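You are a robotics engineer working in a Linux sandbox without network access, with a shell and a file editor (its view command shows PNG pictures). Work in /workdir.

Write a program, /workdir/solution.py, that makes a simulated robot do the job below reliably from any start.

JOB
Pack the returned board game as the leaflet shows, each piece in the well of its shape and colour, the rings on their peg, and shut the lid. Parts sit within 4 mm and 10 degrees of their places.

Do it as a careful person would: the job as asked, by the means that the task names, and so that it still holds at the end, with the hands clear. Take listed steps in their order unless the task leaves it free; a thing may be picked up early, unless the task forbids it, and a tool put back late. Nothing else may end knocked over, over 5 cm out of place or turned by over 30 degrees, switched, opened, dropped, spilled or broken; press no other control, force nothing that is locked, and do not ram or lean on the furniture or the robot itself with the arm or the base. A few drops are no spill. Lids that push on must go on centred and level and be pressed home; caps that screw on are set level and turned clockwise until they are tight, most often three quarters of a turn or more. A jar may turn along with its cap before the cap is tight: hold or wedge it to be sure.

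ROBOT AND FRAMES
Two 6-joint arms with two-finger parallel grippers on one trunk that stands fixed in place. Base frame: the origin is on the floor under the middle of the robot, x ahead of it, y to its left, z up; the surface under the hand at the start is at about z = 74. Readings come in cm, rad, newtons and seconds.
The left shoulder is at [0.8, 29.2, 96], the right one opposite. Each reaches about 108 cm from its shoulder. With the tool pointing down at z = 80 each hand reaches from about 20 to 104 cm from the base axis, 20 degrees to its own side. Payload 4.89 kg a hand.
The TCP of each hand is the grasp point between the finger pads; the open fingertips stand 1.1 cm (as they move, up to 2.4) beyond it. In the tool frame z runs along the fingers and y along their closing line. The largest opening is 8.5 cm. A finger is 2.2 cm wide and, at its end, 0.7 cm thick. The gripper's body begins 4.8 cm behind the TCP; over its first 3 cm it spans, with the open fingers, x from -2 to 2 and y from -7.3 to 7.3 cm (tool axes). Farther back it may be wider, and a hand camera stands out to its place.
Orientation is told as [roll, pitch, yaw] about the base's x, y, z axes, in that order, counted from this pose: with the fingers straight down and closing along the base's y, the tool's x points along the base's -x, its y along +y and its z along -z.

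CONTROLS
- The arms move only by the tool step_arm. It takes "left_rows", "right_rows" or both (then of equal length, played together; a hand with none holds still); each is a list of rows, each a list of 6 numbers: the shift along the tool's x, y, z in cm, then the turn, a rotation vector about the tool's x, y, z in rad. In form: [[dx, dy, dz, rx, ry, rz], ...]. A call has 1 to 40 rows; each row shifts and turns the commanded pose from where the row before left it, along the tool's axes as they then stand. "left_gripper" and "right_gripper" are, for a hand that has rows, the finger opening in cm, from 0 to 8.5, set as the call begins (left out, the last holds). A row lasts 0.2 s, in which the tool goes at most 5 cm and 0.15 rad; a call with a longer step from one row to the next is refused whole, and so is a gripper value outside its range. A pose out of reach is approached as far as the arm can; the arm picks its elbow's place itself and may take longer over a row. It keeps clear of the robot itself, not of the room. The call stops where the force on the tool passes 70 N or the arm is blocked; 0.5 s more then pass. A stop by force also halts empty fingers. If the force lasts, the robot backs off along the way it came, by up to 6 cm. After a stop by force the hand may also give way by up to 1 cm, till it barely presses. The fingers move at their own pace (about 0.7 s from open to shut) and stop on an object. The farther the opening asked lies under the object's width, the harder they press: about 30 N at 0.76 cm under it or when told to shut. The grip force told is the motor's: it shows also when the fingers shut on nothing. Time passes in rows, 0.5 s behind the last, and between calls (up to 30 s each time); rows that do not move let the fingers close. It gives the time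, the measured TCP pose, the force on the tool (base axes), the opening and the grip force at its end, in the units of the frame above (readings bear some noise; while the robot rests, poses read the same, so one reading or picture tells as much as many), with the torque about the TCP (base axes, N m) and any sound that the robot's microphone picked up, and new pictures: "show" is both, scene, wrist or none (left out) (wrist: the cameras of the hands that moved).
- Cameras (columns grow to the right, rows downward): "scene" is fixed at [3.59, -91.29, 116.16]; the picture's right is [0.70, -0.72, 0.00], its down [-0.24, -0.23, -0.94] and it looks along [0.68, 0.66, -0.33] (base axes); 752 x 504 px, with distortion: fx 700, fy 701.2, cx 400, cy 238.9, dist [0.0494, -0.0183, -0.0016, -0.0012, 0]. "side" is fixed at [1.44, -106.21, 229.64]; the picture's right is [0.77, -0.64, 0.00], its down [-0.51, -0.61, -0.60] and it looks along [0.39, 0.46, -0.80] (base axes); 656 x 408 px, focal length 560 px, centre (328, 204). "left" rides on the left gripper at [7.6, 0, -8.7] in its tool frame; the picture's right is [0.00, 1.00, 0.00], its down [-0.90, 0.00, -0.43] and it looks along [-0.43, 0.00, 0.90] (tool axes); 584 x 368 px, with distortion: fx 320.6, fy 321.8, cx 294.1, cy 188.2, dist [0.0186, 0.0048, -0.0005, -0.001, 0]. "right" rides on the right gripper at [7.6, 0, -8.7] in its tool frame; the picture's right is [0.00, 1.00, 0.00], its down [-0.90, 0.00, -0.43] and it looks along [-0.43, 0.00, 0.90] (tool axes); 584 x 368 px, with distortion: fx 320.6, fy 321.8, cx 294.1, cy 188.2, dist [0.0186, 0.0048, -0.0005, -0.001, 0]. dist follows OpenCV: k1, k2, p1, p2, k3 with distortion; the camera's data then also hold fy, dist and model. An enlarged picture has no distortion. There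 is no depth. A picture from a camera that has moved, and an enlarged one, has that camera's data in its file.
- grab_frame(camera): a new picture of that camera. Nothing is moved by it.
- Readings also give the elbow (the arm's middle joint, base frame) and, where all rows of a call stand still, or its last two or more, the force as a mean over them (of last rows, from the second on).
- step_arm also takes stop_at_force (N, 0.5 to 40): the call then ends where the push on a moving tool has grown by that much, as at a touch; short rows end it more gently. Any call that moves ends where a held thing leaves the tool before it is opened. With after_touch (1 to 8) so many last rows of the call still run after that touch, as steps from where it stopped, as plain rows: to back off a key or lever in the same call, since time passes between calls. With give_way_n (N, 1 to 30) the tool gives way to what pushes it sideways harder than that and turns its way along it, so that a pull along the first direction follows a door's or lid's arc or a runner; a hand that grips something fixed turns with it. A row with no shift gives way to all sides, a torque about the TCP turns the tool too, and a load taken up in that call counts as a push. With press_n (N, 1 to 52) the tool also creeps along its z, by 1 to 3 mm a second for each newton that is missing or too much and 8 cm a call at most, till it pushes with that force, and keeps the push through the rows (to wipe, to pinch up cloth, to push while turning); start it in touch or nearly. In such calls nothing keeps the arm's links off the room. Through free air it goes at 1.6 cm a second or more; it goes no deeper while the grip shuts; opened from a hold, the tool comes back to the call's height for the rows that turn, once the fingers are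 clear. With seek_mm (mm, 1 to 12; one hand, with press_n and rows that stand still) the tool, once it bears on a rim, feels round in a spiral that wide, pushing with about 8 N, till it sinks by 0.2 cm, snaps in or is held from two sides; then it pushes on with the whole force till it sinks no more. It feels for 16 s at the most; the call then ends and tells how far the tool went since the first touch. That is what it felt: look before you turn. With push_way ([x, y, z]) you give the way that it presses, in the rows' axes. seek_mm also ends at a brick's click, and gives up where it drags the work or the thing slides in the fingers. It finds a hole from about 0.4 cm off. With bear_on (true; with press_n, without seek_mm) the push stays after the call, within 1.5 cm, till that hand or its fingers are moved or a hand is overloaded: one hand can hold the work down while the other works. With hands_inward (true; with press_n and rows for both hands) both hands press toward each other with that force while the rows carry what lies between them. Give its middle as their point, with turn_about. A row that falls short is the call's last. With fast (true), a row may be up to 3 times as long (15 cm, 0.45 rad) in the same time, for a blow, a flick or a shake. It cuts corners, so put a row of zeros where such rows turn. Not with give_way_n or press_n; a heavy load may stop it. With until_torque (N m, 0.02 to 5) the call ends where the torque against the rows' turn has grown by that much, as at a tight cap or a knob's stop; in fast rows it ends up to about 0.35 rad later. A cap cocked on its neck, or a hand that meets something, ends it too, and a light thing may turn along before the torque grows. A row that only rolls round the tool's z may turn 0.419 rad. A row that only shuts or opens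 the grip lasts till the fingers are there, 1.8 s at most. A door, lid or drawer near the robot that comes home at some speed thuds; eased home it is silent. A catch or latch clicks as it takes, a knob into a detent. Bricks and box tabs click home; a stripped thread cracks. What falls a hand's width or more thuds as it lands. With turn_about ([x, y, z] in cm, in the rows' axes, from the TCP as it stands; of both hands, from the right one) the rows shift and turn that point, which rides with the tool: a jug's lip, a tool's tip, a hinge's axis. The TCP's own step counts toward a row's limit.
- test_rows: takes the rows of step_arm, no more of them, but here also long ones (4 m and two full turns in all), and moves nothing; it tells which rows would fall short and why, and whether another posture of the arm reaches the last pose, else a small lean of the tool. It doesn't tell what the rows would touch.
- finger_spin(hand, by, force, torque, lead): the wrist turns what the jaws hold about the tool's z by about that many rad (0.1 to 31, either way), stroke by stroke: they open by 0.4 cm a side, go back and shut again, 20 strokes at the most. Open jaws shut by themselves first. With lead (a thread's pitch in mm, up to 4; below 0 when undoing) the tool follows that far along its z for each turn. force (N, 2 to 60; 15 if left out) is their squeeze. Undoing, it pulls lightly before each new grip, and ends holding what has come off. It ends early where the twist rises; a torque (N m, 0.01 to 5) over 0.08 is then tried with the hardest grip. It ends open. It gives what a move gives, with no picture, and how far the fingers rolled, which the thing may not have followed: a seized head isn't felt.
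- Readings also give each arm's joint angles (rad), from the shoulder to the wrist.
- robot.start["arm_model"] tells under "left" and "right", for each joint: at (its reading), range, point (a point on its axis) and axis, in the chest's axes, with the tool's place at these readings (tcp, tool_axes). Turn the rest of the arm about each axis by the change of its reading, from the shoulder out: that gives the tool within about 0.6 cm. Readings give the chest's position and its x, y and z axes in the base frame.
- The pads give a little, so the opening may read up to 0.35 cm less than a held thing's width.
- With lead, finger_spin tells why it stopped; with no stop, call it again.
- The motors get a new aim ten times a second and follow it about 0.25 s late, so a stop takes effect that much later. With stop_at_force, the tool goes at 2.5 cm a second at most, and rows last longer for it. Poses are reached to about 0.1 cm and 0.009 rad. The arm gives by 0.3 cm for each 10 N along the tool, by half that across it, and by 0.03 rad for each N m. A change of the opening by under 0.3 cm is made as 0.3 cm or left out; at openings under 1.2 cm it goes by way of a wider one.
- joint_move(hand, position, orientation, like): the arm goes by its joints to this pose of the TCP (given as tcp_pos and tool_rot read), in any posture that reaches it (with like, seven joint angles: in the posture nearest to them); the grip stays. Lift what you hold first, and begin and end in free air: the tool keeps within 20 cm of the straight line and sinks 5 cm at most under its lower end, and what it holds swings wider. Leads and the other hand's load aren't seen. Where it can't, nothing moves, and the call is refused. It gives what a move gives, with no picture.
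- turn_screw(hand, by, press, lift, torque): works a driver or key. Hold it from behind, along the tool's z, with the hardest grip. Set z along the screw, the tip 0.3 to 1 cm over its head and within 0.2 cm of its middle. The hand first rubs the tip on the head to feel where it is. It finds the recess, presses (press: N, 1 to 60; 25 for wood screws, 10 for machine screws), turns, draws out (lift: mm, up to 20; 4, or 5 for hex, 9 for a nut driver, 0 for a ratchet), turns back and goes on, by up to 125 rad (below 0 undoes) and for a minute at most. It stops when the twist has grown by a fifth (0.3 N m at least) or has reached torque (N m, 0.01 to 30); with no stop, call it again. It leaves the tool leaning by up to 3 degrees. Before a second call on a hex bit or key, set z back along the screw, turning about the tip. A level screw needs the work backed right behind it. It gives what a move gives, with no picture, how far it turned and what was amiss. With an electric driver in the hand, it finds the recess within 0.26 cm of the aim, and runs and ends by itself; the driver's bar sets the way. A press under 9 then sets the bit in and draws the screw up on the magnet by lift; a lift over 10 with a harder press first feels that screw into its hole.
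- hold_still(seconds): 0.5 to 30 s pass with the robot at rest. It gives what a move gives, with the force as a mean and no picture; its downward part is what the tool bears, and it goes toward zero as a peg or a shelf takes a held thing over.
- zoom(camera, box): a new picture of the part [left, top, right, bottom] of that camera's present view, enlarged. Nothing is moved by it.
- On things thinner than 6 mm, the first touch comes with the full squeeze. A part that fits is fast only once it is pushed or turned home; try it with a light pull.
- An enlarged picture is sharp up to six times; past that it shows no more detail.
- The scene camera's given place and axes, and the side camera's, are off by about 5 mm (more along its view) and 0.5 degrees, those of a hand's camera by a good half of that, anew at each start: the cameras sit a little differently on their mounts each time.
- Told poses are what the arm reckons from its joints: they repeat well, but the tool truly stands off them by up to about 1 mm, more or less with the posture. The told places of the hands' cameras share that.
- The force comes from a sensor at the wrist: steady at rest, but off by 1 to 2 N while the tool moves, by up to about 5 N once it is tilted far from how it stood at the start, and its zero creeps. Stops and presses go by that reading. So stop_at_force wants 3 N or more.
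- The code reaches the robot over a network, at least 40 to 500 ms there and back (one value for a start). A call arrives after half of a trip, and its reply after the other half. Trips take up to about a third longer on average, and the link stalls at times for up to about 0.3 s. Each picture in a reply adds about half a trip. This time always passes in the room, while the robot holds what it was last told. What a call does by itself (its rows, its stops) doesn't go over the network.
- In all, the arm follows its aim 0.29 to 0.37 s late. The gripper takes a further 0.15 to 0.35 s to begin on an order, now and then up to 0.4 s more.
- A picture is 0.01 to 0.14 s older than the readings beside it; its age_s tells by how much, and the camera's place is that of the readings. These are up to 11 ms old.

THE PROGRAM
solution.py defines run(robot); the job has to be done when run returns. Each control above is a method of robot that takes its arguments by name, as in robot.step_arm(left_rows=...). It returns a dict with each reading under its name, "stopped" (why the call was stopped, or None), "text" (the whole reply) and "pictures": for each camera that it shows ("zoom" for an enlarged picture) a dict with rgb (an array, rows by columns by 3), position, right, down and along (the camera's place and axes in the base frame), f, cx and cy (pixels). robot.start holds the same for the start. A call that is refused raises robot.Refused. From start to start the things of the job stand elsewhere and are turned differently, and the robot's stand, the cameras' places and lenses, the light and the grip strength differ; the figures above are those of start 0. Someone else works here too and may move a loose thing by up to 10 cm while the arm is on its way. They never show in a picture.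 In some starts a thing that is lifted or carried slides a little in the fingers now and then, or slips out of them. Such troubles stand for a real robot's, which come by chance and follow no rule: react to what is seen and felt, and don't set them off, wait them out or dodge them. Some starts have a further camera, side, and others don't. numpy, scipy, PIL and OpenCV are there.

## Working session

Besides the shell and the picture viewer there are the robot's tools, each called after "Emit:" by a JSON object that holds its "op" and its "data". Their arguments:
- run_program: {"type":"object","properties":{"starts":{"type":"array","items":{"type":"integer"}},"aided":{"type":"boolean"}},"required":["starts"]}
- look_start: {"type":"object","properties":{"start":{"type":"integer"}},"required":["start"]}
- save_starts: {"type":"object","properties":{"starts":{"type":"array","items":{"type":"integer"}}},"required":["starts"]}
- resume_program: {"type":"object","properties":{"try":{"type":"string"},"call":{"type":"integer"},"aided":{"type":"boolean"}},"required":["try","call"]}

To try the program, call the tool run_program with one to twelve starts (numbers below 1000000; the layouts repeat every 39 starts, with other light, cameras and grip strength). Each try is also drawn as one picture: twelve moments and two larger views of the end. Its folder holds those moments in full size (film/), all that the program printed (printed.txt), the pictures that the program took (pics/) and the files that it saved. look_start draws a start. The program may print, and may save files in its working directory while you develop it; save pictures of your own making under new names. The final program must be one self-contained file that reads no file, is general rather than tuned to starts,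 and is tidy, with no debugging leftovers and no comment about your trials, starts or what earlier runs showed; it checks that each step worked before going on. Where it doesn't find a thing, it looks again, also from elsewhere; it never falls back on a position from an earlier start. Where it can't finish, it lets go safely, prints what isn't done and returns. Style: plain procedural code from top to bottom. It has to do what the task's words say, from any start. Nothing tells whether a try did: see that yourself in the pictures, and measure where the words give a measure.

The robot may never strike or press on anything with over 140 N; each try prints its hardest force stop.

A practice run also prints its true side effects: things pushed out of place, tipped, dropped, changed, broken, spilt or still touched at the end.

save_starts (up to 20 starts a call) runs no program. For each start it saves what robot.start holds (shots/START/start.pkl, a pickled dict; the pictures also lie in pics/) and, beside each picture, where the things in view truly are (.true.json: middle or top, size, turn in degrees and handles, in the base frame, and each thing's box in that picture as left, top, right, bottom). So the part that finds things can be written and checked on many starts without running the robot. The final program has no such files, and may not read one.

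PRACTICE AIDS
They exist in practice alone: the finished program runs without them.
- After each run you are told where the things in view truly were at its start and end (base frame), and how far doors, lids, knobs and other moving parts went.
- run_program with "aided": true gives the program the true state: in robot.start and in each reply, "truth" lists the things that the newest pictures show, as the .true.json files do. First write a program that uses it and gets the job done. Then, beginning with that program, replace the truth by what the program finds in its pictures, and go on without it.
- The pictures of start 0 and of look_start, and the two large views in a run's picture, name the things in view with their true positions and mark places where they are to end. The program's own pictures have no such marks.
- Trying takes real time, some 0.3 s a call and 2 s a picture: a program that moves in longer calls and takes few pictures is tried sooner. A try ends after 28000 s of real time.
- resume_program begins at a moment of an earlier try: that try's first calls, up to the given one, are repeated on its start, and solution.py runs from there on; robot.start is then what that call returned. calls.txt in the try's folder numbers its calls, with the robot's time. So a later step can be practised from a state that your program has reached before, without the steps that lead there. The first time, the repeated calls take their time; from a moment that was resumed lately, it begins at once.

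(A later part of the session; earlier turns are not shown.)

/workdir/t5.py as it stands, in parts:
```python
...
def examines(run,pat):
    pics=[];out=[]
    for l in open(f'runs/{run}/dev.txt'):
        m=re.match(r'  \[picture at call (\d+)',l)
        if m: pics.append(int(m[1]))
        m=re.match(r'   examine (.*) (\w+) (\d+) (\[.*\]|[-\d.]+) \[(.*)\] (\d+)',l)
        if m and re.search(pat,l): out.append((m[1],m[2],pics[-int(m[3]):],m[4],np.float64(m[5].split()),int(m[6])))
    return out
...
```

Emit:
{"op": "run_program", "data": {"starts": [36,37,40,41,42,43,44,45,46,47,49,57]}}

```text
start 36: the program ran to its end; ended at 2137 s after 753 calls; force stops 0; side effects: none; picture: runs/023_start36/film.png
truly, at the start (base frame, cm): wooden game case middle [79.1, -2.8, 76.2], turned -90.0 degrees; purple card pack middle [60.9, 13.9, 76.1], turned -150.0 degrees; teal card pack middle [86.2, -48.2, 76.1], turned -5.0 degrees; white die middle [71.9, 33.9, 74.9], turned -1.0 degrees; white die middle [68.2, 27.1, 74.9], turned 29.0 degrees; red boat middle [95.3, 44.0, 75.3], turned 54.0 degrees; blue boat middle [81.2, -33.1, 75.3], turned 89.0 degrees; green boat middle [83.8, 23.3, 75.3], turned 98.0 degrees; yellow boat middle [62.5, -35.6, 75.3], turned 179.0 degrees; island tile middle [62.7, 28.3, 74.9], turned -73.0 degrees; island tile middle [73.1, -48.0, 74.9], turned -174.0 degrees; island tile middle [76.9, 27.4, 74.9], turned -107.0 degrees; life ring middle [72.3, 19.2, 74.5], turned -21.0 degrees; life ring middle [85.5, 41.0, 74.5], turned -127.0 degrees; life ring middle [71.9, -36.6, 74.5], turned 155.0 degrees; sand timer middle [66.8, -27.2, 76.2], turned 158.0 degrees
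truly, at the end (base frame, cm): wooden game case middle [79.1, -2.9, 76.2], turned -90.0 degrees; purple card pack middle [71.9, 8.2, 76.7], turned -89.0 degrees; teal card pack middle [71.9, -0.7, 76.7], turned 90.0 degrees; white die middle [71.9, -14.3, 75.5], turned 0.0 degrees; white die middle [72.0, -8.6, 75.5], turned 180.0 degrees; red boat middle [76.9, 8.6, 75.9], turned -90.0 degrees; blue boat middle [76.8, 1.0, 75.9], turned -90.0 degrees; green boat middle [76.9, -6.8, 75.9], turned -90.0 degrees; yellow boat middle [76.9, -14.4, 75.9], turned -90.0 degrees; island tile middle [82.0, 8.9, 75.5], turned -30.0 degrees; island tile middle [81.9, 2.3, 75.5], turned -151.0 degrees; island tile middle [81.9, -4.3, 75.5], turned 90.0 degrees; life ring middle [83.1, -14.5, 76.1], turned -21.0 degrees; life ring middle [83.1, -14.4, 77.1], turned -113.0 degrees; life ring middle [83.2, -14.5, 75.1], turned 154.0 degrees; sand timer middle [81.9, -9.3, 76.8], turned 150.0 degrees
The white die slipped out of the fingers.
The teal card pack slipped out of the fingers.
The yellow boat slipped out of the fingers.
The green island slipped out of the fingers.
The green island slipped out of the fingers.
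The yellow beacon slipped out of the fingers.
Took 2072 s real, 753 calls

start 37: the program ran to its end; ended at 3143 s after 983 calls; force stops 0; side effects: none; picture: runs/023_start37/film.png
truly, at the start (base frame, cm): wooden game case middle [68.2, -6.7, 76.2], turned -90.0 degrees; purple card pack middle [64.7, 30.0, 76.1], turned -104.0 degrees; teal card pack middle [77.6, -39.5, 76.1], turned -126.0 degrees; white die middle [68.7, 16.4, 74.9], turned -29.0 degrees; white die middle [88.1, 20.0, 74.9], turned 35.0 degrees; red boat middle [70.7, 33.5, 75.3], turned 124.0 degrees; blue boat middle [70.3, -38.5, 75.3], turned -40.0 degrees; green boat middle [61.2, 36.5, 75.3], turned 174.0 degrees; yellow boat middle [62.3, -34.3, 75.3], turned -112.0 degrees; island tile middle [80.5, 25.1, 74.9], turned -47.0 degrees; island tile middle [79.3, -29.4, 74.9], turned -62.0 degrees; island tile middle [60.6, 17.0, 74.9], turned 45.0 degrees; life ring middle [65.0, 43.8, 74.5], turned 6.0 degrees; life ring middle [76.8, 47.2, 74.5], turned -71.0 degrees; life ring middle [80.5, -58.8, 74.5], turned 17.0 degrees; sand timer middle [94.5, -28.2, 76.2], turned 5.0 degrees
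truly, at the end (base frame, cm): wooden game case middle [68.2, -6.5, 76.2], turned -90.0 degrees; purple card pack middle [60.9, 4.6, 76.7], turned -91.0 degrees; teal card pack middle [60.9, -4.3, 76.7], turned -90.0 degrees; white die middle [60.9, -12.4, 75.5], turned -90.0 degrees; white die middle [60.9, -18.0, 75.5], turned -178.0 degrees; red boat middle [66.0, 5.0, 75.9], turned -90.0 degrees; blue boat middle [66.0, -2.7, 75.9], turned -90.0 degrees; green boat middle [66.0, -10.4, 75.9], turned -90.0 degrees; yellow boat middle [65.9, -18.1, 75.9], turned -90.0 degrees; island tile middle [71.0, 5.4, 75.5], turned -29.0 degrees; island tile middle [70.9, -1.4, 75.5], turned 30.0 degrees; island tile middle [71.0, -7.9, 75.5], turned -90.0 degrees; life ring middle [72.2, -18.1, 76.1], turned -25.0 degrees; life ring middle [72.2, -18.1, 77.1], turned -74.0 degrees; life ring middle [72.2, -18.1, 75.1], turned 16.0 degrees; sand timer middle [70.9, -13.0, 76.8], turned 30.0 degrees
The white die slipped out of the fingers.
The white die slipped out of the fingers.
The purple card pack slipped out of the fingers.
The green boat slipped out of the fingers.
The green island slipped out of the fingers.
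The green island slipped out of the fingers.
The blue beacon slipped out of the fingers.
The yellow beacon slipped out of the fingers.
CRASH budget
Took 3122 s real, 983 calls

start 40: the program ran to its end; ended at 3194 s after 950 calls; force stops 0; side effects: none; picture: runs/023_start40/film.png
truly, at the start (base frame, cm): wooden game case middle [70.2, -11.0, 76.2], turned -6.0 degrees; purple card pack middle [65.3, 49.3, 76.1], turned -95.0 degrees; teal card pack middle [92.1, -51.4, 76.1], turned -72.0 degrees; white die middle [72.7, 22.6, 74.9], turned -146.0 degrees; white die middle [78.9, 9.2, 74.9], turned 120.0 degrees; red boat middle [84.6, 32.4, 75.3], turned 85.0 degrees; blue boat middle [75.9, -40.4, 75.3], turned -147.0 degrees; green boat middle [66.3, 22.0, 75.3], turned -132.0 degrees; yellow boat middle [94.5, -11.5, 75.3], turned -39.0 degrees; island tile middle [55.8, 26.3, 74.9], turned 62.0 degrees; island tile middle [89.3, -30.8, 74.9], turned -90.0 degrees; island tile middle [82.8, 41.8, 74.9], turned 14.0 degrees; life ring middle [56.7, 40.9, 74.5], turned 98.0 degrees; life ring middle [62.0, 34.4, 74.5], turned 93.0 degrees; life ring middle [88.5, -42.2, 74.5], turned -174.0 degrees; sand timer middle [60.4, -36.2, 76.2], turned -130.0 degrees
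truly, at the end (base frame, cm): wooden game case middle [70.1, -11.0, 76.2], turned -6.0 degrees; purple card pack middle [58.4, -17.0, 76.7], turned 175.0 degrees; teal card pack middle [67.1, -17.9, 76.7], turned -5.0 degrees; white die middle [75.1, -18.9, 75.5], turned 84.0 degrees; white die middle [80.7, -19.4, 75.5], turned 85.0 degrees; red boat middle [58.4, -12.0, 75.9], turned -6.0 degrees; blue boat middle [66.0, -12.7, 75.9], turned -6.0 degrees; green boat middle [73.7, -13.5, 75.9], turned -6.0 degrees; yellow boat middle [81.3, -14.4, 75.9], turned -6.0 degrees; island tile middle [65.3, -7.7, 75.5], turned 54.0 degrees; island tile middle [58.7, -6.9, 75.5], turned -66.0 degrees; island tile middle [71.7, -8.3, 75.5], turned -66.0 degrees; life ring middle [83.0, -11.4, 75.1], turned -179.0 degrees; life ring middle [82.1, -8.2, 76.1], turned -168.0 degrees; life ring middle [82.0, -8.2, 75.1], turned -152.0 degrees; sand timer middle [77.9, -11.6, 76.2], turned -73.0 degrees
The white die slipped out of the fingers.
The white die slipped out of the fingers.
The yellow boat slipped out of the fingers.
The yellow boat slipped out of the fingers.
The black sand timer slipped out of the fingers.
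The orange ring slipped out of the fingers.
The green island slipped out of the fingers.
The green island slipped out of the fingers.
The red beacon slipped out of the fingers.
CRASH budget
Took 3120 s real, 950 calls

start 41: the program ran to its end; ended at 2001 s after 647 calls; force stops 0; side effects: none; picture: runs/023_start41/film.png
truly, at the start (base frame, cm): wooden game case middle [72.3, -0.1, 76.2], turned 180.0 degrees; purple card pack middle [60.6, 19.2, 76.1], turned 80.0 degrees; teal card pack middle [75.6, -30.8, 76.1], turned 11.0 degrees; white die middle [77.6, 33.9, 74.9], turned 79.0 degrees; white die middle [80.6, 17.5, 74.9], turned -104.0 degrees; red boat middle [62.9, 42.8, 75.3], turned 162.0 degrees; blue boat middle [97.4, -3.7, 75.3], turned 141.0 degrees; green boat middle [88.9, 18.3, 75.3], turned 98.0 degrees; yellow boat middle [73.3, -41.9, 75.3], turned 172.0 degrees; island tile middle [74.3, 19.3, 74.9], turned 72.0 degrees; island tile middle [78.8, -51.0, 74.9], turned 144.0 degrees; island tile middle [71.8, 37.6, 74.9], turned 166.0 degrees; life ring middle [88.5, 37.3, 74.5], turned -26.0 degrees; life ring middle [60.1, 32.2, 74.5], turned -56.0 degrees; life ring middle [56.3, -37.6, 74.5], turned 62.0 degrees; sand timer middle [71.5, -17.5, 76.2], turned 67.0 degrees
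truly, at the end (base frame, cm): wooden game case middle [72.3, -0.1, 76.2], turned 180.0 degrees; purple card pack middle [83.3, 7.0, 76.7], turned 0.0 degrees; teal card pack middle [74.5, 7.1, 76.7], turned -1.0 degrees; white die middle [66.6, 7.1, 75.5], turned 90.0 degrees; white die middle [60.9, 7.1, 75.5], turned -90.0 degrees; red boat middle [83.9, 2.1, 75.9], turned -180.0 degrees; blue boat middle [76.2, 2.0, 75.9], turned 180.0 degrees; green boat middle [68.5, 2.1, 75.9], turned 179.0 degrees; yellow boat middle [60.8, 2.2, 75.9], turned -180.0 degrees; island tile middle [84.1, -3.0, 75.5], turned 60.0 degrees; island tile middle [70.9, -2.9, 75.5], turned 120.0 degrees; island tile middle [77.6, -2.9, 75.5], turned 180.0 degrees; life ring middle [60.8, -4.1, 77.1], turned -28.0 degrees; life ring middle [60.7, -4.1, 75.1], turned -43.0 degrees; life ring middle [60.7, -4.0, 76.1], turned 76.0 degrees; sand timer middle [65.9, -2.8, 76.8], turned 60.0 degrees
The purple card pack slipped out of the fingers.
The teal card pack slipped out of the fingers.
The green boat slipped out of the fingers.
Took 1915 s real, 647 calls

start 42: the program ran to its end; ended at 2751 s after 891 calls; force stops 0; side effects: none; picture: runs/023_start42/film.png
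truly, at the start (base frame, cm): wooden game case middle [77.7, -13.3, 76.2], turned -94.0 degrees; purple card pack middle [76.5, 10.2, 76.1], turned -23.0 degrees; teal card pack middle [59.0, -24.0, 76.1], turned 104.0 degrees; white die middle [79.5, 14.8, 74.9], turned -88.0 degrees; white die middle [59.0, 22.5, 74.9], turned -171.0 degrees; red boat middle [85.9, 17.6, 75.3], turned 9.0 degrees; blue boat middle [92.0, -57.5, 75.3], turned -36.0 degrees; green boat middle [61.3, 9.2, 75.3], turned -29.0 degrees; yellow boat middle [104.0, -27.6, 75.3], turned 143.0 degrees; island tile middle [64.8, 16.7, 74.9], turned -36.0 degrees; island tile middle [88.3, -40.5, 74.9], turned -117.0 degrees; island tile middle [90.0, 26.4, 74.9], turned -85.0 degrees; life ring middle [72.8, 18.5, 74.5], turned -10.0 degrees; life ring middle [76.4, 26.1, 74.5], turned -123.0 degrees; life ring middle [81.2, -41.1, 74.5], turned -26.0 degrees; sand timer middle [60.9, -5.0, 76.2], turned 135.0 degrees
truly, at the end (base frame, cm): wooden game case middle [77.7, -13.7, 76.2], turned -93.0 degrees; purple card pack middle [71.1, -2.4, 76.7], turned -93.0 degrees; teal card pack middle [70.7, -11.0, 76.7], turned 87.0 degrees; white die middle [70.2, -19.0, 75.5], turned -93.0 degrees; white die middle [69.8, -24.8, 75.5], turned -1.0 degrees; red boat middle [76.1, -2.1, 75.9], turned -93.0 degrees; blue boat middle [76.0, -9.7, 75.8], turned -101.0 degrees; green boat middle [75.4, -17.4, 75.9], turned -93.0 degrees; yellow boat middle [74.9, -25.1, 75.9], turned -93.0 degrees; island tile middle [81.2, -2.0, 75.5], turned -33.0 degrees; island tile middle [80.8, -8.6, 75.5], turned -94.0 degrees; island tile middle [80.4, -15.2, 75.5], turned -94.0 degrees; life ring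 middle [81.1, -25.5, 76.1], turned -13.0 degrees; life ring middle [81.1, -25.4, 77.1], turned -126.0 degrees; life ring middle [81.1, -25.5, 75.1], turned -29.0 degrees; sand timer middle [80.2, -20.2, 76.8], turned 27.0 degrees
The white die slipped out of the fingers.
The teal card pack slipped out of the fingers.
The red boat slipped out of the fingers.
The blue boat slipped out of the fingers.
The green boat slipped out of the fingers.
The black sand timer slipped out of the fingers.
The green island slipped out of the fingers.
The green beacon slipped out of the fingers.
Not done: the blue boat is not in its place.
Not done: the lid is not shut.
Took 2786 s real, 891 calls

start 43: the program ran to its end; ended at 2543 s after 855 calls; force stops 0; side effects: none; picture: runs/023_start43/film.png
truly, at the start (base frame, cm): wooden game case middle [73.5, -5.7, 76.2], turned -91.0 degrees; purple card pack middle [55.4, 39.2, 76.1], turned -128.0 degrees; teal card pack middle [74.7, -29.8, 76.1], turned 0.0 degrees; white die middle [64.3, 33.1, 74.9], turned -120.0 degrees; white die middle [63.2, 40.8, 74.9], turned 53.0 degrees; red boat middle [62.7, 22.2, 75.3], turned -110.0 degrees; blue boat middle [62.9, -45.4, 75.3], turned -110.0 degrees; green boat middle [55.7, -10.1, 75.3], turned -165.0 degrees; yellow boat middle [88.9, -36.8, 75.3], turned 62.0 degrees; island tile middle [74.3, 22.2, 74.9], turned -29.0 degrees; island tile middle [73.1, -36.4, 74.9], turned -103.0 degrees; island tile middle [70.1, 15.8, 74.9], turned -92.0 degrees; life ring middle [85.3, 25.8, 74.5], turned -145.0 degrees; life ring middle [55.7, 12.0, 74.5], turned 117.0 degrees; life ring middle [59.5, -35.9, 74.5], turned -132.0 degrees; sand timer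 middle [94.0, -22.5, 76.2], turned 62.0 degrees
truly, at the end (base frame, cm): wooden game case middle [73.9, -6.4, 76.2], turned -90.0 degrees; purple card pack middle [66.8, 4.7, 76.7], turned -91.0 degrees; teal card pack middle [66.7, -4.1, 76.7], turned 90.0 degrees; white die middle [66.7, -12.3, 75.5], turned -90.0 degrees; white die middle [66.7, -18.0, 75.5], turned -90.0 degrees; red boat middle [71.8, 5.1, 75.9], turned -90.0 degrees; blue boat middle [71.7, -2.5, 75.9], turned -90.0 degrees; green boat middle [71.7, -10.2, 75.9], turned -90.0 degrees; yellow boat middle [71.7, -18.0, 75.9], turned -90.0 degrees; island tile middle [76.8, -1.2, 75.5], turned -30.0 degrees; island tile middle [76.6, -7.8, 75.5], turned -90.0 degrees; island tile middle [76.8, 5.4, 75.5], turned -90.0 degrees; life ring middle [77.9, -18.0, 77.1], turned -160.0 degrees; life ring middle [77.9, -18.0, 76.1], turned 115.0 degrees; life ring middle [77.9, -18.1, 75.1], turned -133.0 degrees; sand timer middle [76.7, -12.9, 76.8], turned -90.0 degrees
The white die slipped out of the fingers.
The purple card pack slipped out of the fingers.
The black sand timer slipped out of the fingers.
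The red beacon slipped out of the fingers.
The green beacon slipped out of the fingers.
Took 2616 s real, 855 calls

start 44: the program ran to its end; ended at 3264 s after 1011 calls; force stops 0; side effects: none; picture: runs/023_start44/film.png
truly, at the start (base frame, cm): wooden game case middle [73.9, -5.6, 76.2], turned -84.0 degrees; purple card pack middle [66.2, 45.0, 76.1], turned 155.0 degrees; teal card pack middle [58.3, -37.2, 76.1], turned 124.0 degrees; white die middle [73.8, 26.5, 74.9], turned 62.0 degrees; white die middle [87.9, 39.2, 74.9], turned -145.0 degrees; red boat middle [66.2, 15.6, 75.3], turned -24.0 degrees; blue boat middle [66.6, -35.8, 75.3], turned -162.0 degrees; green boat middle [59.0, 22.8, 75.3], turned 153.0 degrees; yellow boat middle [90.4, -32.0, 75.3], turned -130.0 degrees; island tile middle [79.8, 33.7, 74.9], turned -64.0 degrees; island tile middle [56.1, -4.3, 74.9], turned 80.0 degrees; island tile middle [63.1, 31.4, 74.9], turned 114.0 degrees; life ring middle [57.0, 9.0, 74.5], turned 152.0 degrees; life ring middle [83.0, 16.8, 74.5], turned 157.0 degrees; life ring middle [71.9, -41.3, 74.5], turned 16.0 degrees; sand timer middle [81.5, -34.9, 76.2], turned -18.0 degrees
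truly, at the end (base frame, cm): wooden game case middle [73.3, -5.5, 76.2], turned -86.0 degrees; purple card pack middle [65.5, 5.0, 76.7], turned -85.0 degrees; teal card pack middle [66.0, -3.8, 76.7], turned -86.0 degrees; white die middle [66.5, -11.8, 75.5], turned 94.0 degrees; white die middle [66.9, -17.5, 75.5], turned -176.0 degrees; red boat middle [70.4, 5.9, 75.9], turned -86.0 degrees; blue boat middle [70.9, -1.8, 75.9], turned -87.0 degrees; green boat middle [71.3, -9.6, 75.9], turned -86.0 degrees; yellow boat middle [71.9, -17.1, 75.9], turned -86.0 degrees; island tile middle [75.8, -0.1, 75.5], turned -146.0 degrees; island tile middle [75.3, 6.4, 75.5], turned 94.0 degrees; island tile middle [76.2, -6.7, 75.5], turned 154.0 degrees; life ring middle [78.1, -16.9, 76.1], turned 155.0 degrees; life ring middle [78.1, -16.9, 77.1], turned 145.0 degrees; life ring middle [78.1, -16.8, 75.1], turned 18.0 degrees; sand timer middle [76.6, -11.8, 76.8], turned -26.0 degrees
The purple card pack slipped out of the fingers.
The teal card pack slipped out of the fingers.
The blue boat slipped out of the fingers.
The green boat slipped out of the fingers.
The green island slipped out of the fingers.
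The green island slipped out of the fingers.
The green beacon slipped out of the fingers.
The green beacon slipped out of the fingers.
The green beacon slipped out of the fingers.
The yellow beacon slipped out of the fingers.
CRASH budget
Took 3121 s real, 1011 calls

start 45: the program ran to its end; ended at 2255 s after 730 calls; force stops 0; side effects: none; picture: runs/023_start45/film.png
truly, at the start (base frame, cm): wooden game case middle [75.2, 6.2, 76.2], turned -93.0 degrees; purple card pack middle [56.4, 16.5, 76.1], turned -50.0 degrees; teal card pack middle [62.3, -24.6, 76.1], turned -80.0 degrees; white die middle [60.1, 22.3, 74.9], turned 94.0 degrees; white die middle [63.1, 41.9, 74.9], turned 27.0 degrees; red boat middle [77.1, 50.0, 75.3], turned 27.0 degrees; blue boat middle [54.0, -27.4, 75.3], turned -124.0 degrees; green boat middle [82.1, 35.3, 75.3], turned -15.0 degrees; yellow boat middle [91.0, -29.0, 75.3], turned 92.0 degrees; island tile middle [57.4, 57.8, 74.9], turned -141.0 degrees; island tile middle [58.8, 5.0, 74.9], turned -158.0 degrees; island tile middle [71.3, 28.9, 74.9], turned 69.0 degrees; life ring middle [61.8, 29.0, 74.5], turned -62.0 degrees; life ring middle [68.4, 44.4, 74.5], turned 122.0 degrees; life ring middle [59.4, -15.0, 74.5], turned 132.0 degrees; sand timer middle [64.0, -33.6, 76.2], turned -92.0 degrees
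truly, at the end (base frame, cm): wooden game case middle [75.2, 6.2, 76.2], turned -93.0 degrees; purple card pack middle [68.5, 17.6, 76.7], turned -93.0 degrees; teal card pack middle [68.1, 8.7, 76.7], turned -92.0 degrees; white die middle [67.4, -5.0, 75.5], turned 151.0 degrees; white die middle [67.7, 0.9, 75.5], turned -93.0 degrees; red boat middle [73.6, 17.8, 75.9], turned -93.0 degrees; blue boat middle [73.1, 10.1, 75.9], turned -92.0 degrees; green boat middle [72.8, 2.5, 75.9], turned -93.0 degrees; yellow boat middle [72.4, -5.2, 75.9], turned -93.0 degrees; island tile middle [77.9, 4.7, 75.5], turned -153.0 degrees; island tile middle [78.3, 11.3, 75.5], turned -153.0 degrees; island tile middle [78.6, 17.9, 75.5], turned 87.0 degrees; life ring middle [78.7, -5.5, 76.1], turned -64.0 degrees; life ring middle [78.6, -5.6, 77.1], turned 134.0 degrees; life ring middle [78.7, -5.6, 75.1], turned 132.0 degrees; sand timer middle [77.7, -0.3, 76.8], turned -93.0 degrees
The white die slipped out of the fingers.
The red boat slipped out of the fingers.
The blue boat slipped out of the fingers.
The blue beacon slipped out of the fingers.
The yellow beacon slipped out of the fingers.
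Took 2377 s real, 730 calls

start 46: the program ran to its end; ended at 2500 s after 839 calls; force stops 0; side effects: none; picture: runs/023_start46/film.png
truly, at the start (base frame, cm): wooden game case middle [73.1, -5.1, 76.2], turned -89.0 degrees; purple card pack middle [75.2, 32.9, 76.1], turned 137.0 degrees; teal card pack middle [67.9, -51.3, 76.1], turned -28.0 degrees; white die middle [79.8, 15.7, 74.9], turned 88.0 degrees; white die middle [76.9, 25.1, 74.9], turned -149.0 degrees; red boat middle [62.4, 17.9, 75.3], turned -8.0 degrees; blue boat middle [57.3, -43.6, 75.3], turned 63.0 degrees; green boat middle [62.9, 26.0, 75.3], turned 123.0 degrees; yellow boat middle [76.3, -43.7, 75.3], turned 164.0 degrees; island tile middle [71.1, 20.1, 74.9], turned 20.0 degrees; island tile middle [63.6, -28.7, 74.9], turned -126.0 degrees; island tile middle [78.8, 42.4, 74.9], turned -92.0 degrees; life ring middle [55.5, 36.4, 74.5], turned 128.0 degrees; life ring middle [90.8, 7.1, 74.5], turned 1.0 degrees; life ring middle [92.9, -20.0, 74.5], turned -172.0 degrees; sand timer middle [56.6, -28.4, 76.2], turned 99.0 degrees
truly, at the end (base frame, cm): wooden game case middle [73.0, -5.2, 76.2], turned -89.0 degrees; purple card pack middle [65.5, 5.6, 76.7], turned 91.0 degrees; teal card pack middle [65.7, -3.1, 76.7], turned -89.0 degrees; white die middle [66.0, -11.1, 75.5], turned 91.0 degrees; white die middle [66.0, -16.7, 75.5], turned -177.0 degrees; red boat middle [70.5, 6.3, 75.9], turned -89.0 degrees; blue boat middle [70.6, -1.5, 75.9], turned -89.0 degrees; green boat middle [70.8, -9.1, 75.9], turned -90.0 degrees; yellow boat middle [71.0, -16.8, 75.9], turned -90.0 degrees; island tile middle [75.6, 6.6, 75.5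], turned 31.0 degrees; island tile middle [75.7, 0.1, 75.5], turned -149.0 degrees; island tile middle [75.8, -6.5, 75.5], turned -89.0 degrees; life ring middle [77.3, -16.7, 75.1], turned 97.0 degrees; life ring middle [77.3, -16.7, 77.1], turned 75.0 degrees; life ring middle [77.3, -16.7, 76.1], turned -140.0 degrees; sand timer middle [75.9, -11.6, 76.8], turned 92.0 degrees
The white die slipped out of the fingers.
The yellow boat slipped out of the fingers.
The black sand timer slipped out of the fingers.
The orange ring slipped out of the fingers.
The green beacon slipped out of the fingers.
Took 2592 s real, 839 calls

start 47: the program ran to its end; ended at 1933 s after 669 calls; force stops 0; side effects: none; picture: runs/023_start47/film.png
truly, at the start (base frame, cm): wooden game case middle [81.2, -6.0, 76.2], turned -90.0 degrees; purple card pack middle [63.1, 16.3, 76.1], turned 63.0 degrees; teal card pack middle [88.2, -48.2, 76.1], turned -167.0 degrees; white die middle [78.8, 46.0, 74.9], turned -134.0 degrees; white die middle [86.1, 17.5, 74.9], turned -63.0 degrees; red boat middle [74.1, 24.9, 75.3], turned 20.0 degrees; blue boat middle [90.8, -28.0, 75.3], turned -126.0 degrees; green boat middle [69.7, 32.6, 75.3], turned -88.0 degrees; yellow boat middle [95.0, -44.5, 75.3], turned -111.0 degrees; island tile middle [72.9, 17.9, 74.9], turned 34.0 degrees; island tile middle [66.1, -30.2, 74.9], turned -112.0 degrees; island tile middle [82.0, 39.0, 74.9], turned -18.0 degrees; life ring middle [92.2, 20.4, 74.5], turned -11.0 degrees; life ring middle [80.8, 16.7, 74.5], turned 77.0 degrees; life ring middle [93.1, -35.5, 74.5], turned 63.0 degrees; sand timer middle [86.8, -41.2, 76.2], turned -81.0 degrees
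truly, at the end (base frame, cm): wooden game case middle [81.2, -6.0, 76.2], turned -90.0 degrees; purple card pack middle [73.9, 4.9, 76.7], turned 90.0 degrees; teal card pack middle [74.0, -3.8, 76.7], turned -90.0 degrees; white die middle [74.1, -11.8, 75.5], turned -180.0 degrees; white die middle [74.1, -17.5, 75.5], turned 90.0 degrees; red boat middle [79.0, 5.6, 75.9], turned -90.0 degrees; blue boat middle [79.0, -2.3, 75.9], turned -90.0 degrees; green boat middle [79.1, -10.0, 75.9], turned -89.0 degrees; yellow boat middle [79.1, -17.7, 75.9], turned -90.0 degrees; island tile middle [83.9, 5.8, 75.5], turned 30.0 degrees; island tile middle [84.0, -0.9, 75.5], turned -90.0 degrees; island tile middle [84.1, -7.4, 75.5], turned -30.0 degrees; life ring middle [85.3, -17.6, 77.1], turned -12.0 degrees; life ring middle [85.3, -17.6, 76.1], turned 93.0 degrees; life ring middle [85.2, -17.7, 75.1], turned 61.0 degrees; sand timer middle [84.1, -12.5, 76.8], turned 90.0 degrees
The white die slipped out of the fingers.
The purple card pack slipped out of the fingers.
The red boat slipped out of the fingers.
The black sand timer slipped out of the fingers.
The red beacon slipped out of the fingers.
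Took 1856 s real, 669 calls

start 49: the program ran to its end; ended at 3349 s after 915 calls; force stops 0; side effects: none; picture: runs/023_start49/film.png
truly, at the start (base frame, cm): wooden game case middle [75.7, 3.9, 76.2], turned -90.0 degrees; purple card pack middle [82.3, 36.5, 76.1], turned -19.0 degrees; teal card pack middle [94.1, -33.1, 76.1], turned -78.0 degrees; white die middle [72.1, 35.6, 74.9], turned 116.0 degrees; white die middle [82.2, 56.0, 74.9], turned 33.0 degrees; red boat middle [86.3, 45.4, 75.3], turned 98.0 degrees; blue boat middle [82.4, -16.7, 75.3], turned -171.0 degrees; green boat middle [75.1, 50.3, 75.3], turned 77.0 degrees; yellow boat middle [79.0, -26.5, 75.3], turned 56.0 degrees; island tile middle [64.1, 43.3, 74.9], turned 90.0 degrees; island tile middle [55.5, -12.1, 74.9], turned 91.0 degrees; island tile middle [77.3, 29.4, 74.9], turned -74.0 degrees; life ring middle [62.4, 31.0, 74.5], turned 101.0 degrees; life ring middle [55.2, 22.5, 74.5], turned -47.0 degrees; life ring middle [63.9, -29.5, 74.5], turned 95.0 degrees; sand timer middle [73.6, -30.8, 76.2], turned -6.0 degrees
truly, at the end (base frame, cm): wooden game case middle [75.8, 2.9, 76.2], turned -89.0 degrees; purple card pack middle [68.3, 13.7, 76.7], turned -87.0 degrees; teal card pack middle [68.6, 4.9, 76.7], turned -88.0 degrees; white die middle [68.8, -8.8, 75.5], turned 3.0 degrees; white die middle [68.7, -3.1, 75.5], turned 2.0 degrees; red boat middle [73.3, 14.3, 75.9], turned -89.0 degrees; blue boat middle [73.6, 6.7, 75.9], turned -88.0 degrees; green boat middle [73.6, -1.0, 75.9], turned -88.0 degrees; yellow boat middle [73.8, -8.8, 75.9], turned -89.0 degrees; island tile middle [78.6, 1.5, 75.5], turned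 91.0 degrees; island tile middle [78.4, 8.2, 75.5], turned 92.0 degrees; island tile middle [78.4, 14.8, 75.5], turned -89.0 degrees; life ring middle [77.0, -7.3, 75.1], turned -163.0 degrees; life ring middle [80.1, -8.7, 75.1], turned -41.0 degrees; life ring middle [80.1, -8.7, 76.1], turned -137.0 degrees; sand timer middle [78.8, -3.5, 76.8], turned -30.0 degrees
The white die slipped out of the fingers.
The red boat slipped out of the fingers.
The blue boat slipped out of the fingers.
The yellow boat slipped out of the fingers.
The orange ring slipped out of the fingers.
The orange ring slipped out of the fingers.
The orange ring slipped out of the fingers.
The green beacon slipped out of the fingers.
CRASH budget
Took 3122 s real, 915 calls

start 57: the program ran to its end; ended at 1830 s after 637 calls; force stops 0; side effects: none; picture: runs/023_start57/film.png
truly, at the start (base frame, cm): wooden game case middle [74.6, -6.0, 76.2], turned -83.0 degrees; purple card pack middle [86.4, 35.8, 76.1], turned 123.0 degrees; teal card pack middle [91.9, -46.5, 76.1], turned -166.0 degrees; white die middle [79.4, 38.5, 74.9], turned 70.0 degrees; white die middle [98.2, 13.2, 74.9], turned -47.0 degrees; red boat middle [83.4, 19.5, 75.3], turned 78.0 degrees; blue boat middle [71.1, -29.9, 75.3], turned -29.0 degrees; green boat middle [64.4, 17.8, 75.3], turned -88.0 degrees; yellow boat middle [74.0, -39.1, 75.3], turned 125.0 degrees; island tile middle [67.8, 31.4, 74.9], turned 81.0 degrees; island tile middle [62.4, -45.7, 74.9], turned 145.0 degrees; island tile middle [65.7, 41.9, 74.9], turned -94.0 degrees; life ring middle [76.7, 31.9, 74.5], turned 10.0 degrees; life ring middle [89.3, 22.0, 74.5], turned -159.0 degrees; life ring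 middle [70.8, -54.5, 74.5], turned -17.0 degrees; sand timer middle [80.1, -30.0, 76.2], turned -124.0 degrees
truly, at the end (base frame, cm): wooden game case middle [74.7, -6.0, 76.2], turned -83.0 degrees; purple card pack middle [66.3, 4.0, 76.7], turned 98.0 degrees; teal card pack middle [67.3, -4.7, 76.7], turned -83.0 degrees; white die middle [68.2, -12.5, 75.5], turned 96.0 degrees; white die middle [68.9, -18.3, 75.5], turned -82.0 degrees; red boat middle [71.2, 5.1, 75.9], turned -83.0 degrees; blue boat middle [72.0, -2.5, 75.9], turned -83.0 degrees; green boat middle [72.9, -10.0, 75.9], turned -84.0 degrees; yellow boat middle [73.9, -17.8, 75.9], turned -84.0 degrees; island tile middle [76.1, 6.1, 75.5], turned 97.0 degrees; island tile middle [76.8, -0.5, 75.5], turned -143.0 degrees; island tile middle [77.6, -7.0, 75.5], turned 38.0 degrees; life ring middle [80.0, -17.0, 77.1], turned 0.0 degrees; life ring middle [80.1, -17.0, 76.1], turned 171.0 degrees; life ring middle [80.2, -17.1, 75.1], turned -9.0 degrees; sand timer middle [78.3, -12.0, 76.8], turned -143.0 degrees
The white die slipped out of the fingers.
The yellow boat slipped out of the fingers.
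The green island slipped out of the fingers.
The green island slipped out of the fingers.
Took 1741 s real, 637 calls
```

```bash
cd /workdir; grep -c thud runs/023_*/dev.txt | tr '\n' ' '; grep -A3 ajar runs/023_*/dev.txt | grep thud; grep gap runs/023_*/dev.txt | cut -c1-50; show(){ awk "/^$2/{f=1} f" runs/$1/dev.txt | grep -v "^   case \|sand \[\|^   search" | sed 's/np.float64//g; s/array//g; s/  \[picture at call \([0-9]*\).*/@\1/' | tr '\n' '~' | sed 's/\(@[0-9]*~\)*\(@[0-9]*\)~/\2 /g' | tr '~' '\n' | cut -c1-150 | head -$3; }; declare -f show > show.sh; show 023_start42 "blue boat" 60
```

```text
runs/023_start36/dev.txt:1 runs/023_start37/dev.txt:0 runs/023_start40/dev.txt:1 runs/023_start41/dev.txt:1 runs/023_start42/dev.txt:0 runs/023_start43/dev.txt:0 runs/023_start44/dev.txt:0 runs/023_start45/dev.txt:1 runs/023_start46/dev.txt:1 runs/023_start47/dev.txt:1 runs/023_start49/dev.txt:0 runs/023_start57/dev.txt:1 runs/023_start36/dev.txt-  <call 745: ['heard: thud']>
runs/023_start41/dev.txt-  <call 639: ['heard: thud']>
runs/023_start45/dev.txt-  <call 721: ['heard: thud']>
runs/023_start46/dev.txt-  <call 831: ['heard: thud']>
runs/023_start47/dev.txt-  <call 660: ['heard: thud']>
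runs/023_start57/dev.txt-  <call 629: ['heard: thud']>
runs/023_start36/dev.txt:   gap 0.1073693986069628
runs/023_start41/dev.txt:   gap 0.177369398606956
runs/023_start43/dev.txt:   gap 0.1373693986069781
runs/023_start45/dev.txt:   gap 0.1773693986069702
runs/023_start46/dev.txt:   gap 0.1773693986069702
runs/023_start47/dev.txt:   gap 0.1773693986069702
runs/023_start57/dev.txt:   gap 0.2073693986069713
blue boat 497.6
@197    fit 1.03 True 0.0
   take right [ 92.1 -57.5] 0.93 0.08 0.0 0 1.3
   bad grip None 1.4 0.0 [-0.01 -0.01  0.03]
@205    take right [ 92.  -57.5] 0 0.0 0.0 0 1.0
@207    fit 1.02 True 0.0
   take right [ 89.8 -50.3] 0.91 0.05 0.01 0 1.5
   TESTDROP
The blue boat slipped out of the fingers.
   at [78.  -9.1 80.1] [-4.3 -0.   6.1] 547.6
@224    examine boat blue 4 0.73 [-4.2 -2.2  1.9] 131
@228    examine boat blue 6 0.75 [-4.2 -2.1  1.9] 132
   no plan [(([77., -9.]), (0.75))]
@234    examine boat blue 3 0.8 [-4.3 -2.2  1.9] 132
@239    examine boat blue 5 0.78 [-4.2 -2.1  1.9] 135
   no plan [(([77., -9.]), (0.78))]
   nudge left False True [-1.5  2.6  0. ] [-0.5  0.9  0.3] stopped in row 8 (left hand): the force 
@251    examine boat blue 3 0.75 [-4.2 -2.2  1.8] 128
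@255    examine boat blue 5 0.75 [-4.2 -2.2  1.8] 128
   no plan [(([77., -9.]), (0.75))]
   aside ['card pack', 'card pack', 'boat'] [0, 0, 0]
   nudge left False True [ 2.6 -1.5  0. ] [ 1.2 -0.7  0. ] stopped in row 10 (left hand): the force
@267    examine boat blue 3 0.76 [-3.8 -2.1  1.7] 137
@272    examine boat blue 5 0.79 [-3.8 -2.1  1.7] 137
   no plan [(([ 77., -10.]), (0.79))]
@278    examine boat blue 3 0.82 [-3.9 -2.1  1.8] 138
@283    examine boat blue 5 0.73 [-3.8 -2.   1.9] 135
   no plan [(([ 77., -10.]), (0.73))]
   nudge left False True [-1.5  2.6  0. ] [-0.3  0.5  0.1] stopped in row 6 (left hand): the force 
@295    examine boat blue 3 0.82 [-4.  -2.1  1.7] 138
@299    examine boat blue 5 0.79 [-4.  -2.1  1.8] 136
   no plan [(([ 77., -10.]), (0.79))]
   aside ['card pack', 'card pack', 'boat'] [0, 0, 0]
   nudge right False True [-1.5 -2.6  0. ] [-0.4 -0.7  0.1] stopped in row 7 (right hand): the force
@311    examine boat blue 3 0.77 [-4.  -2.   1.9] 137
@315    examine boat blue 5 0.8 [-4.  -2.1  1.9] 137
   no plan [(([ 76., -10.]), (0.8))]
green boat 941.5
@317    fit 0.86 True 0.0
   take right [61.3  9.3] 0.76 0.11 0.0 0 0.8
@324    load 0.89 0.89 [ 0.02 -0.08  0.01] [-0. -0.  0.]
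  <call 326: stopped in row 8 (right hand): the held thing left the tool; the commanded pose is now the>
The green boat slipped out of the fingers.
   at [ 75.1 -17.5  76.5] [ 3.9 -2.2  2.5] 971.7
@337    examine boat green 4 0.57 [ 3.8 -2.1  1.8] 1
@341    examine boat green 6 0.58 [ 3.9 -2.2  1.9] 1
yellow boat 1021.5
   no plan [(([104., -28.]), (0.74))]
   behind 2 264 ((11.086936633757759), 'left', ([-1.  , 16.  ,  0.96,  0.35,  1.  ]))
@346    ajar 0.53 0.09
@351    fit 1.0 True 0.0
   take right [104.  -27.5] 0.91 0.06 0.01 40 4.5
@361    load 0.98 0.98 [-0.02 -0.07  0.01] [ 0.  0. -0.]
   relayed [61.9  8.  74. ] 1.0
@372    raised 114.3 114.3 0.0
@375    fit 0.99 True 0.0
   take right [62.  8.] 0.89 0.06 0.01 8 1.2
@382    load 0.88 0.88 [-0.1   0.02  0.  ] [-0.  0.  0.]
@385    load 0.92 0.92 [0.01 0.01 0.  ] [ 0. -0. -0.]
   entry [0.04 0.03 1.06]
```

```bash
cd /workdir && . ./show.sh; show 023_start49 "orange ring" 150
```

```text
orange ring 1431.5
@423    fit 0.99 True 0.0
   take right [ 63.7 -29.5] 0.92 0.01 0.0 8 0.7
   TESTDROP
The orange ring slipped out of the fingers.
   at [79.5 -9.4 80.3] [13.3  4.   6.3] 1459.3
@440    examine ring orange 4 0.79 [14.8  3.2  2.1] 48
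@445    examine ring orange 6 0.78 [14.8  3.2  2.1] 48
@447    fit 1.02 True 0.0
   take right [55.1 22.4] 0.91 0.07 0.02 8 1.0
@454    load 0.96 0.96 [-0.02  0.1  -0.  ] [0. 0. 0.]
@457    load 0.96 0.96 [ 0.02  0.08 -0.  ] [-0. -0.  0.]
   entry [-0.   -0.01  4.13]
   down stopped in row 30 [ 0.05 -0.03  0.05]
@463    seated 0.88 [ 0.04 -0.01  0.  ] ring
orange ring 1569.0
@465    fit 0.99 True 0.0
   take right [62.3 30.8] 0.89 0.02 0.02 8 1.0
   TESTDROP
The orange ring slipped out of the fingers.
   at [80.3 -7.9 80.3] [11.8  4.7  6.3] 1601.3
@483    examine ring orange 4 1.05 [12.2  7.5  1. ] 2
@487    examine ring orange 6 1.01 [12.2  7.6  1. ] 2
@489    fit 0.93 False 0.07
   take right [ 78.8 -11.3] 0.78 0.07 0.01 8 2.9
@496    load 0.88 0.88 [ 0.02 -0.07  0.  ] [-0. -0.  0.]
@498    load 0.85 0.85 [-0.04 -0.03 -0.  ] [-0. -0.  0.]
@501    load 0.85 0.85 [-0.02 -0.05 -0.  ] [ 0. -0.  0.]
   entry [-0.01 -0.01  3.15]
   down stopped in row 25 [-0.03 -0.05 -0.1 ]
@507    seated 0.68 [-0.01 -0.01  0.  ] ring
orange ring 1711.5
@509    fit 0.79 False 0.07
   take right [83.1 -8.2] 1.01 0.07 0.01 1 3.7
   TESTDROP
The orange ring slipped out of the fingers.
   at [76.8 -2.7 80.3] [6.5 1.1 6.3] 1739.6
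@526    examine ring orange 4 0.99 [9.6 1.  1. ] 1
@530    examine ring orange 6 0.98 [9.6 1.1 1. ] 1
   no plan [(([77., -6.]), (0.98))]
@536    examine ring orange 3 0.99 [9.6 1.  1. ] 2
@540    examine ring orange 5 0.98 [9.6 1.1 1. ] 0
   no plan [(([77., -6.]), (0.98))]
   nudge left True False [ 1.3 -0.8  0. ] [ 1.4 -0.7 -0.6] None
@553    examine ring orange 3 1.02 [9.9 1.1 1. ] 1
@558    examine ring orange 5 0.98 [9.9 1.2 1. ] 1
   no plan [(([77., -6.]), (0.98))]
   aside ['sand timer', 'boat', 'die', 'boat'] [0, 0, 0, 0]
   nudge left True False [ 1.7 -1.   0. ] [ 1.8 -0.9  0.1] None
@570    examine ring orange 3 1.05 [10.2  0.9  1. ] 1
@575    examine ring orange 5 0.99 [10.2  1.   1. ] 0
   no plan [(([76., -7.]), (0.99))]
@581    examine ring orange 3 1.04 [10.2  1.   0.9] 1
@586    examine ring orange 5 0.99 [10.2  1.   1. ] 3
   no plan [(([77., -7.]), (0.99))]
   nudge right True False [ 1.3 -0.8  0. ] [ 1.1 -0.6  0. ] None
@600    examine ring orange 3 1.03 [10.2  1.   1. ] 4
@605    examine ring orange 5 0.99 [10.2  0.9  1. ] 2
   no plan [(([76., -7.]), (0.99))]
   aside ['sand timer', 'boat', 'die', 'boat'] [0, 0, 0, 0]
   nudge right True False [ 3. -0.  0.] [ 3.   0.  -0.2] None
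@616    examine ring orange 3 1.0 [10.3  0.9  1. ] 1
@620    examine ring orange 5 0.99 [10.3  1.   1. ] 1
   no plan [(([76., -8.]), (0.99))]
green island 2209.4
@623    fit 1.03 True 0.0
   take left [77.1 29.2] 0.97 0.32 0.01 0 0.7
@630    load 0.96 0.96 [0.05 0.08 0.  ] [-0. -0. -0.]
@633    load 0.83 0.83 [ 0.02  0.13 -0.01] [-0. -0.  0.]
   entry [-0.01 -0.02  1.18]
   down stopped in row 12 [ 0.05 -0.01 -0.02]
@639    seated 1.04 [ 0.04  0.01 -0.01] island
green island 2266.7
@641    fit 1.01 True 0.0
   take left [ 55.4 -12.1] 0.95 0.18 0.0 0 0.8
@648    load 0.98 0.98 [-0.02  0.1   0.  ] [ 0. -0.  0.]
@651    load 0.86 0.86 [0.03 0.12 0.  ] [-0.  0.  0.]
   entry [0.06 0.03 1.11]
   down stopped in row 11 [-0.03  0.02  0.01]
@657    seated 1.0 [-0.04  0.05 -0.01] island
green island 2312.7
@659    fit 1.02 True 0.0
   take left [64.  43.4] 0.95 0.07 0.0 0 1.1
@666    load 0.84 0.84 [ 0.   -0.01  0.01] [0. 0. 0.]
@669    load 0.83 0.83 [ 0.   -0.01 -0.  ] [ 0. -0. -0.]
   entry [ 0.06 -0.02  1.06]
   down stopped in row 11 [-0.03 -0.01  0.01]
@675    seated 1.04 [-0.03 -0.01 -0.01] island
red beacon 2360.4
@678    fit 0.93 True 0.0
   take right [ 73.8 -40.3] 0.8 0.19 0.04 16 1.4
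@685    load 0.87 0.87 [-0.03  0.07  0.01] [ 0. -0.  0.]
@688    load 0.73 0.73 [-0.01  0.07  0.  ] [ 0. -0.  0.]
   entry [-0.05  0.1   1.14]
   down stopped in row 12 [ 0.04 -0.02 -0.02]
@694    seated 0.89 [-0.03 -0.05  0.  ] beacon
blue beacon 2416.5
@696    fit 0.88 True 0.01
   take right [57.  -1.7] 0.72 0.08 0.04 8 0.7
@703    load 0.88 0.88 [-0.01  0.07  0.01] [-0. -0.  0.]
@706    load 0.84 0.84 [-0.01  0.08  0.  ] [-0. -0. -0.]
   entry [-0.    0.01  1.05]
   down stopped in row 11 [ 0.02  0.04 -0.02]
@712    seated 0.88 [-0.02  0.01  0.  ] beacon
green beacon 2461.8
@714    fit 0.8 True 0.0
   take right [ 71.  -21.1] 0.75 0.03 0.05 0 0.7
   TESTDROP
The green beacon slipped out of the fingers.
   at [81.4  2.1 80.4] [0.2 6.2 6.4] 2488.1
@732    examine beacon green 4 0.76 [4.  6.  1.5] 92
@737    examine beacon green 6 0.73 [3.9 6.  1.5] 91
   no plan [(([83., -1.]), (0.73))]
@743    examine beacon green 3 0.7 [3.9 6.  1.6] 88
@748    examine beacon green 5 0.71 [3.8 6.  1.5] 88
   no plan [(([83., -1.]), (0.71))]
   nudge left False True [-2.6  1.5  0. ] [-1.5  0.9  0.1] stopped in row 11 (left hand): the force
@760    examine beacon green 3 0.75 [3.6 6.  1.5] 91
@766    examine beacon green 5 0.69 [3.4 6.1 1.5] 91
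   no plan [(([84.,  0.]), (0.69))]
   aside ['island', 'sand timer', 'boat'] [0, 2, 0]
   nudge right False True [1.2 2.2 0. ] [0.5 1.  0.2] stopped in row 10 (right hand): the forc
@778    examine beacon green 3 0.74 [3.4 6.2 1.6] 91
@782    examine beacon green 5 0.71 [3.3 6.1 1.6] 90
   no plan [(([84.,  0.]), (0.71))]
@788    examine beacon green 3 0.73 [3.5 6.1 1.6] 90
@793    examine beacon green 5 0.7 [3.4 6.1 1.6] 88
   no plan [(([84.,  0.]), (0.7))]
   nudge left False True [-2.6  1.5  0. ] [-0.8  0.4  0.1] stopped in row 7 (left hand): the force 
@805    examine beacon green 3 0.78 [3.3 6.5 1.5] 91
@811    examine beacon green 5 0.67 [3.1 6.6 1.5] 90
   no plan [(([84.,  0.]), (0.67))]
   aside ['island', 'sand timer', 'boat'] [0, 0, 0]
   nudge right False True [0.  1.5 0. ] [0.1 1.4 0. ] None
@823    examine beacon green 3 0.76 [3.  7.4 1.5] 89
@829    examine beacon green 5 0.71 [3.4 7.3 1.5] 88
   no plan [(([85.,  0.]), (0.71))]
yellow beacon 3016.4
@832    fit 0.93 True 0.0
   take right [ 55.5 -33.4] 0.79 0.08 0.05 16 1.8
@839    load 0.95 0.95 [-0.03 -0.03  0.01] [ 0. -0. -0.]
@842    load 0.91 0.91 [-0.03 -0.02 -0.  ] [-0.  0. -0.]
   entry [0.01 0.03 0.99]
   down stopped in row 10 [ 0.01  0.03 -0.07]
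@848    seated 0.93 [-0.06  0.08 -0.  ] beacon
@856    seated 0.98 [ 0.01  0.09 -0.13] island
   seated 1.01 [ 0.07  0.07 -0.11] island
   seated 0.97 [-0.05  0.04 -0.11] island
   seated 0.85 [ 0.01  0.09 -0.03] beacon
   seated 0.94 [-0.04  0.07 -0.04] beacon
```

```bash
cd /workdir && . ./show.sh; show 023_start40 "black sand timer" 75; echo ....; tail -30 runs/023_start40/dev.txt | grep -v "picture\|  case" | cut -c1-140
```

```text
black sand timer 1440.6
@455    fit 0.52 False 0.17
   take right [ 60.5 -36. ] 0.76 0.17 0.2 0 1.2
   TESTDROP
The black sand timer slipped out of the fingers.
   at [71.4 -6.7 80.3] [0.8 4.1 6.3] 1464.7
@473    examine sand timer black 4 0.55 [2.  1.8 2.4] 73
@478    examine sand timer black 6 0.53 [2.  1.8 2.3] 74
@481    fit 0.66 False 0.08
   take right [70.9 -7.7] 0.53 0.08 0.01 24 9.5
@488    load 0.65 0.65 [-0.1   0.01  0.  ] [0. 0. 0.]
@491    load 0.59 0.76 [-0.33 -0.02  0.54] [-0.    0.19  0.  ]
@494    load 0.79 0.79 [0.01 0.   0.  ] [ 0. -0.  0.]
@497    load 0.85 0.85 [0.01 0.01 0.  ] [0. 0. 0.]
   entry [ 0.03 -0.03  1.12]
   down stopped in row 10 [0.02 0.02 0.17]
@503    seated 0.5 [-0.06  0.19 -0.  ] sand timer
@509    examine sand timer black 4 0.64 [9.8 2.7 1.8] 90
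@513    examine sand timer black 6 0.63 [9.9 2.7 1.8] 90
@516    fit 0.77 False 0.16
   take right [79.9 -6.9] 0.63 0.16 0.01 40 10.7
@523    load 0.47 0.67 [-0.75  0.01  0.66] [ 0.    0.22 -0.  ]
@526    load 0.79 0.79 [-0.02  0.02  0.  ] [-0.  0.  0.]
   entry [-0.03  0.01  1.05]
   down stopped in row 10 [-0.07  0.02  0.13]
@532    seated 1.0 [ 0.06 -0.14 -0.01] sand timer
orange ring 1701.8
@534    fit 1.01 True 0.0
   take right [ 88.5 -41.9] 0.95 0.09 0.0 8 0.9
@541    load 0.97 0.97 [ 0.02 -0.   -0.  ] [-0.  0.  0.]
@544    load 0.93 0.93 [-0.03 -0.    0.  ] [0. 0. 0.]
   entry [0.07 0.01 4.17]
   down stopped in row 8  [ 0.05 -0.    3.49]
@550    load 0.97 0.97 [-0.02  0.   -0.  ] [ 0. -0. -0.]
@553    load 0.97 0.97 [0.05 0.01 0.  ] [-0.  0. -0.]
   entry [0.04 0.03 4.19]
   down stopped in row 8  [0.01 0.03 3.41]
@559    load 0.77 0.77 [-0.05 -0.02  0.  ] [-0.  0. -0.]
@562    load 0.79 0.79 [-0.02  0.01  0.  ] [-0.  0. -0.]
   entry [-0.12 -0.06  4.05]
   down stopped in row 15 [-0.09 -0.06 -0.04]
@569    seated 0.92 [-0.09 -0.03  0.  ] ring
orange ring 1776.1
@572    fit 1.0 True 0.0
   take right [56.8 40.8] 0.94 0.2 0.0 32 2.6
   TESTDROP
The orange ring slipped out of the fingers.
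   at [ 82.5 -12.3  80.2] [12.4 -0.2  6.2] 1820.7
@591    examine ring orange 4 0.94 [12.8  1.5  1.5] 20
@597    examine ring orange 6 0.9 [12.8  1.4  1.5] 20
@602    fit 1.0 True 0.0
   take right [61.9 34.5] 0.93 0.05 0.03 48 4.4
@613    load 0.81 0.81 [0.08 0.02 0.01] [-0.  0. -0.]
@616    load 0.89 0.89 [0.05 0.06 0.01] [-0.  0. -0.]
   entry [ 0.07 -0.07  3.14]
   down stopped in row 8  [ 0.03 -0.05  0.14]
@623    seated 0.78 [ 0.04 -0.03  0.01] ring
orange ring 1958.2
@626    fit 0.91 False 0.58
   take right [ 83.  -10.5] 0.9 0.58 0.0 0 7.2
   bad grip stopped in row 3 (right hand): 4.0 0.1 [0.02 0.02 1.77]
@637    examine ring orange 3 1.06 [13.   0.9  1.3] 12
@641    examine ring orange 5 1.04 [13.1  0.9  1.3] 10
   no plan [(([ 83., -11.]), (1.04))]
@647    examine ring orange 3 1.01 [13.1  1.   1.3] 10
@652    examine ring orange 5 1.01 [13.1  0.9  1.3] 10
   no plan [(([ 83., -11.]), (1.01))]
   nudge right True False [-0.9 -0.5  0. ] [-0.8 -0.5  0. ] None
@663    examine ring orange 3 1.0 [12.9  1.   1. ] 2
@669    examine ring orange 5 0.96 [12.9  1.   1. ] 0
   no plan [(([ 83., -11.]), (0.96))]
   aside ['die', 'boat', 'sand timer'] [0, 0, 0]
   nudge right True False [-0.9 -0.5  0. ] [-0.7 -0.4 -0. ] None
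@680    examine ring orange 3 1.04 [12.9  0.8  1. ] 2
@684    examine ring orange 5 1.0 [12.9  0.9  1. ] 1
....
   examine beacon red 3 0.65 [-14.8   7.6   1.6] 89
   examine beacon red 5 0.66 [-14.8   7.5   1.6] 89
   no plan [(array([57.,  0.]), np.float64(0.66))]
   nudge right False True [ 2.2 -1.2  0. ] [ 2.2 -1.3 -0.1] None
   examine beacon red 3 0.64 [-14.7   7.6   1.5] 90
   examine beacon red 5 0.65 [-14.8   7.6   1.6] 88
   no plan [(array([57.,  0.]), np.float64(0.65))]
   aside ['island'] [0]
   nudge right False True [0.5 0.9 0. ] [0.6 0.9 0. ] None
   examine beacon red 3 0.63 [-14.7   8.    1.5] 91
CRASH budget
Took 3120 s real, 950 calls
```

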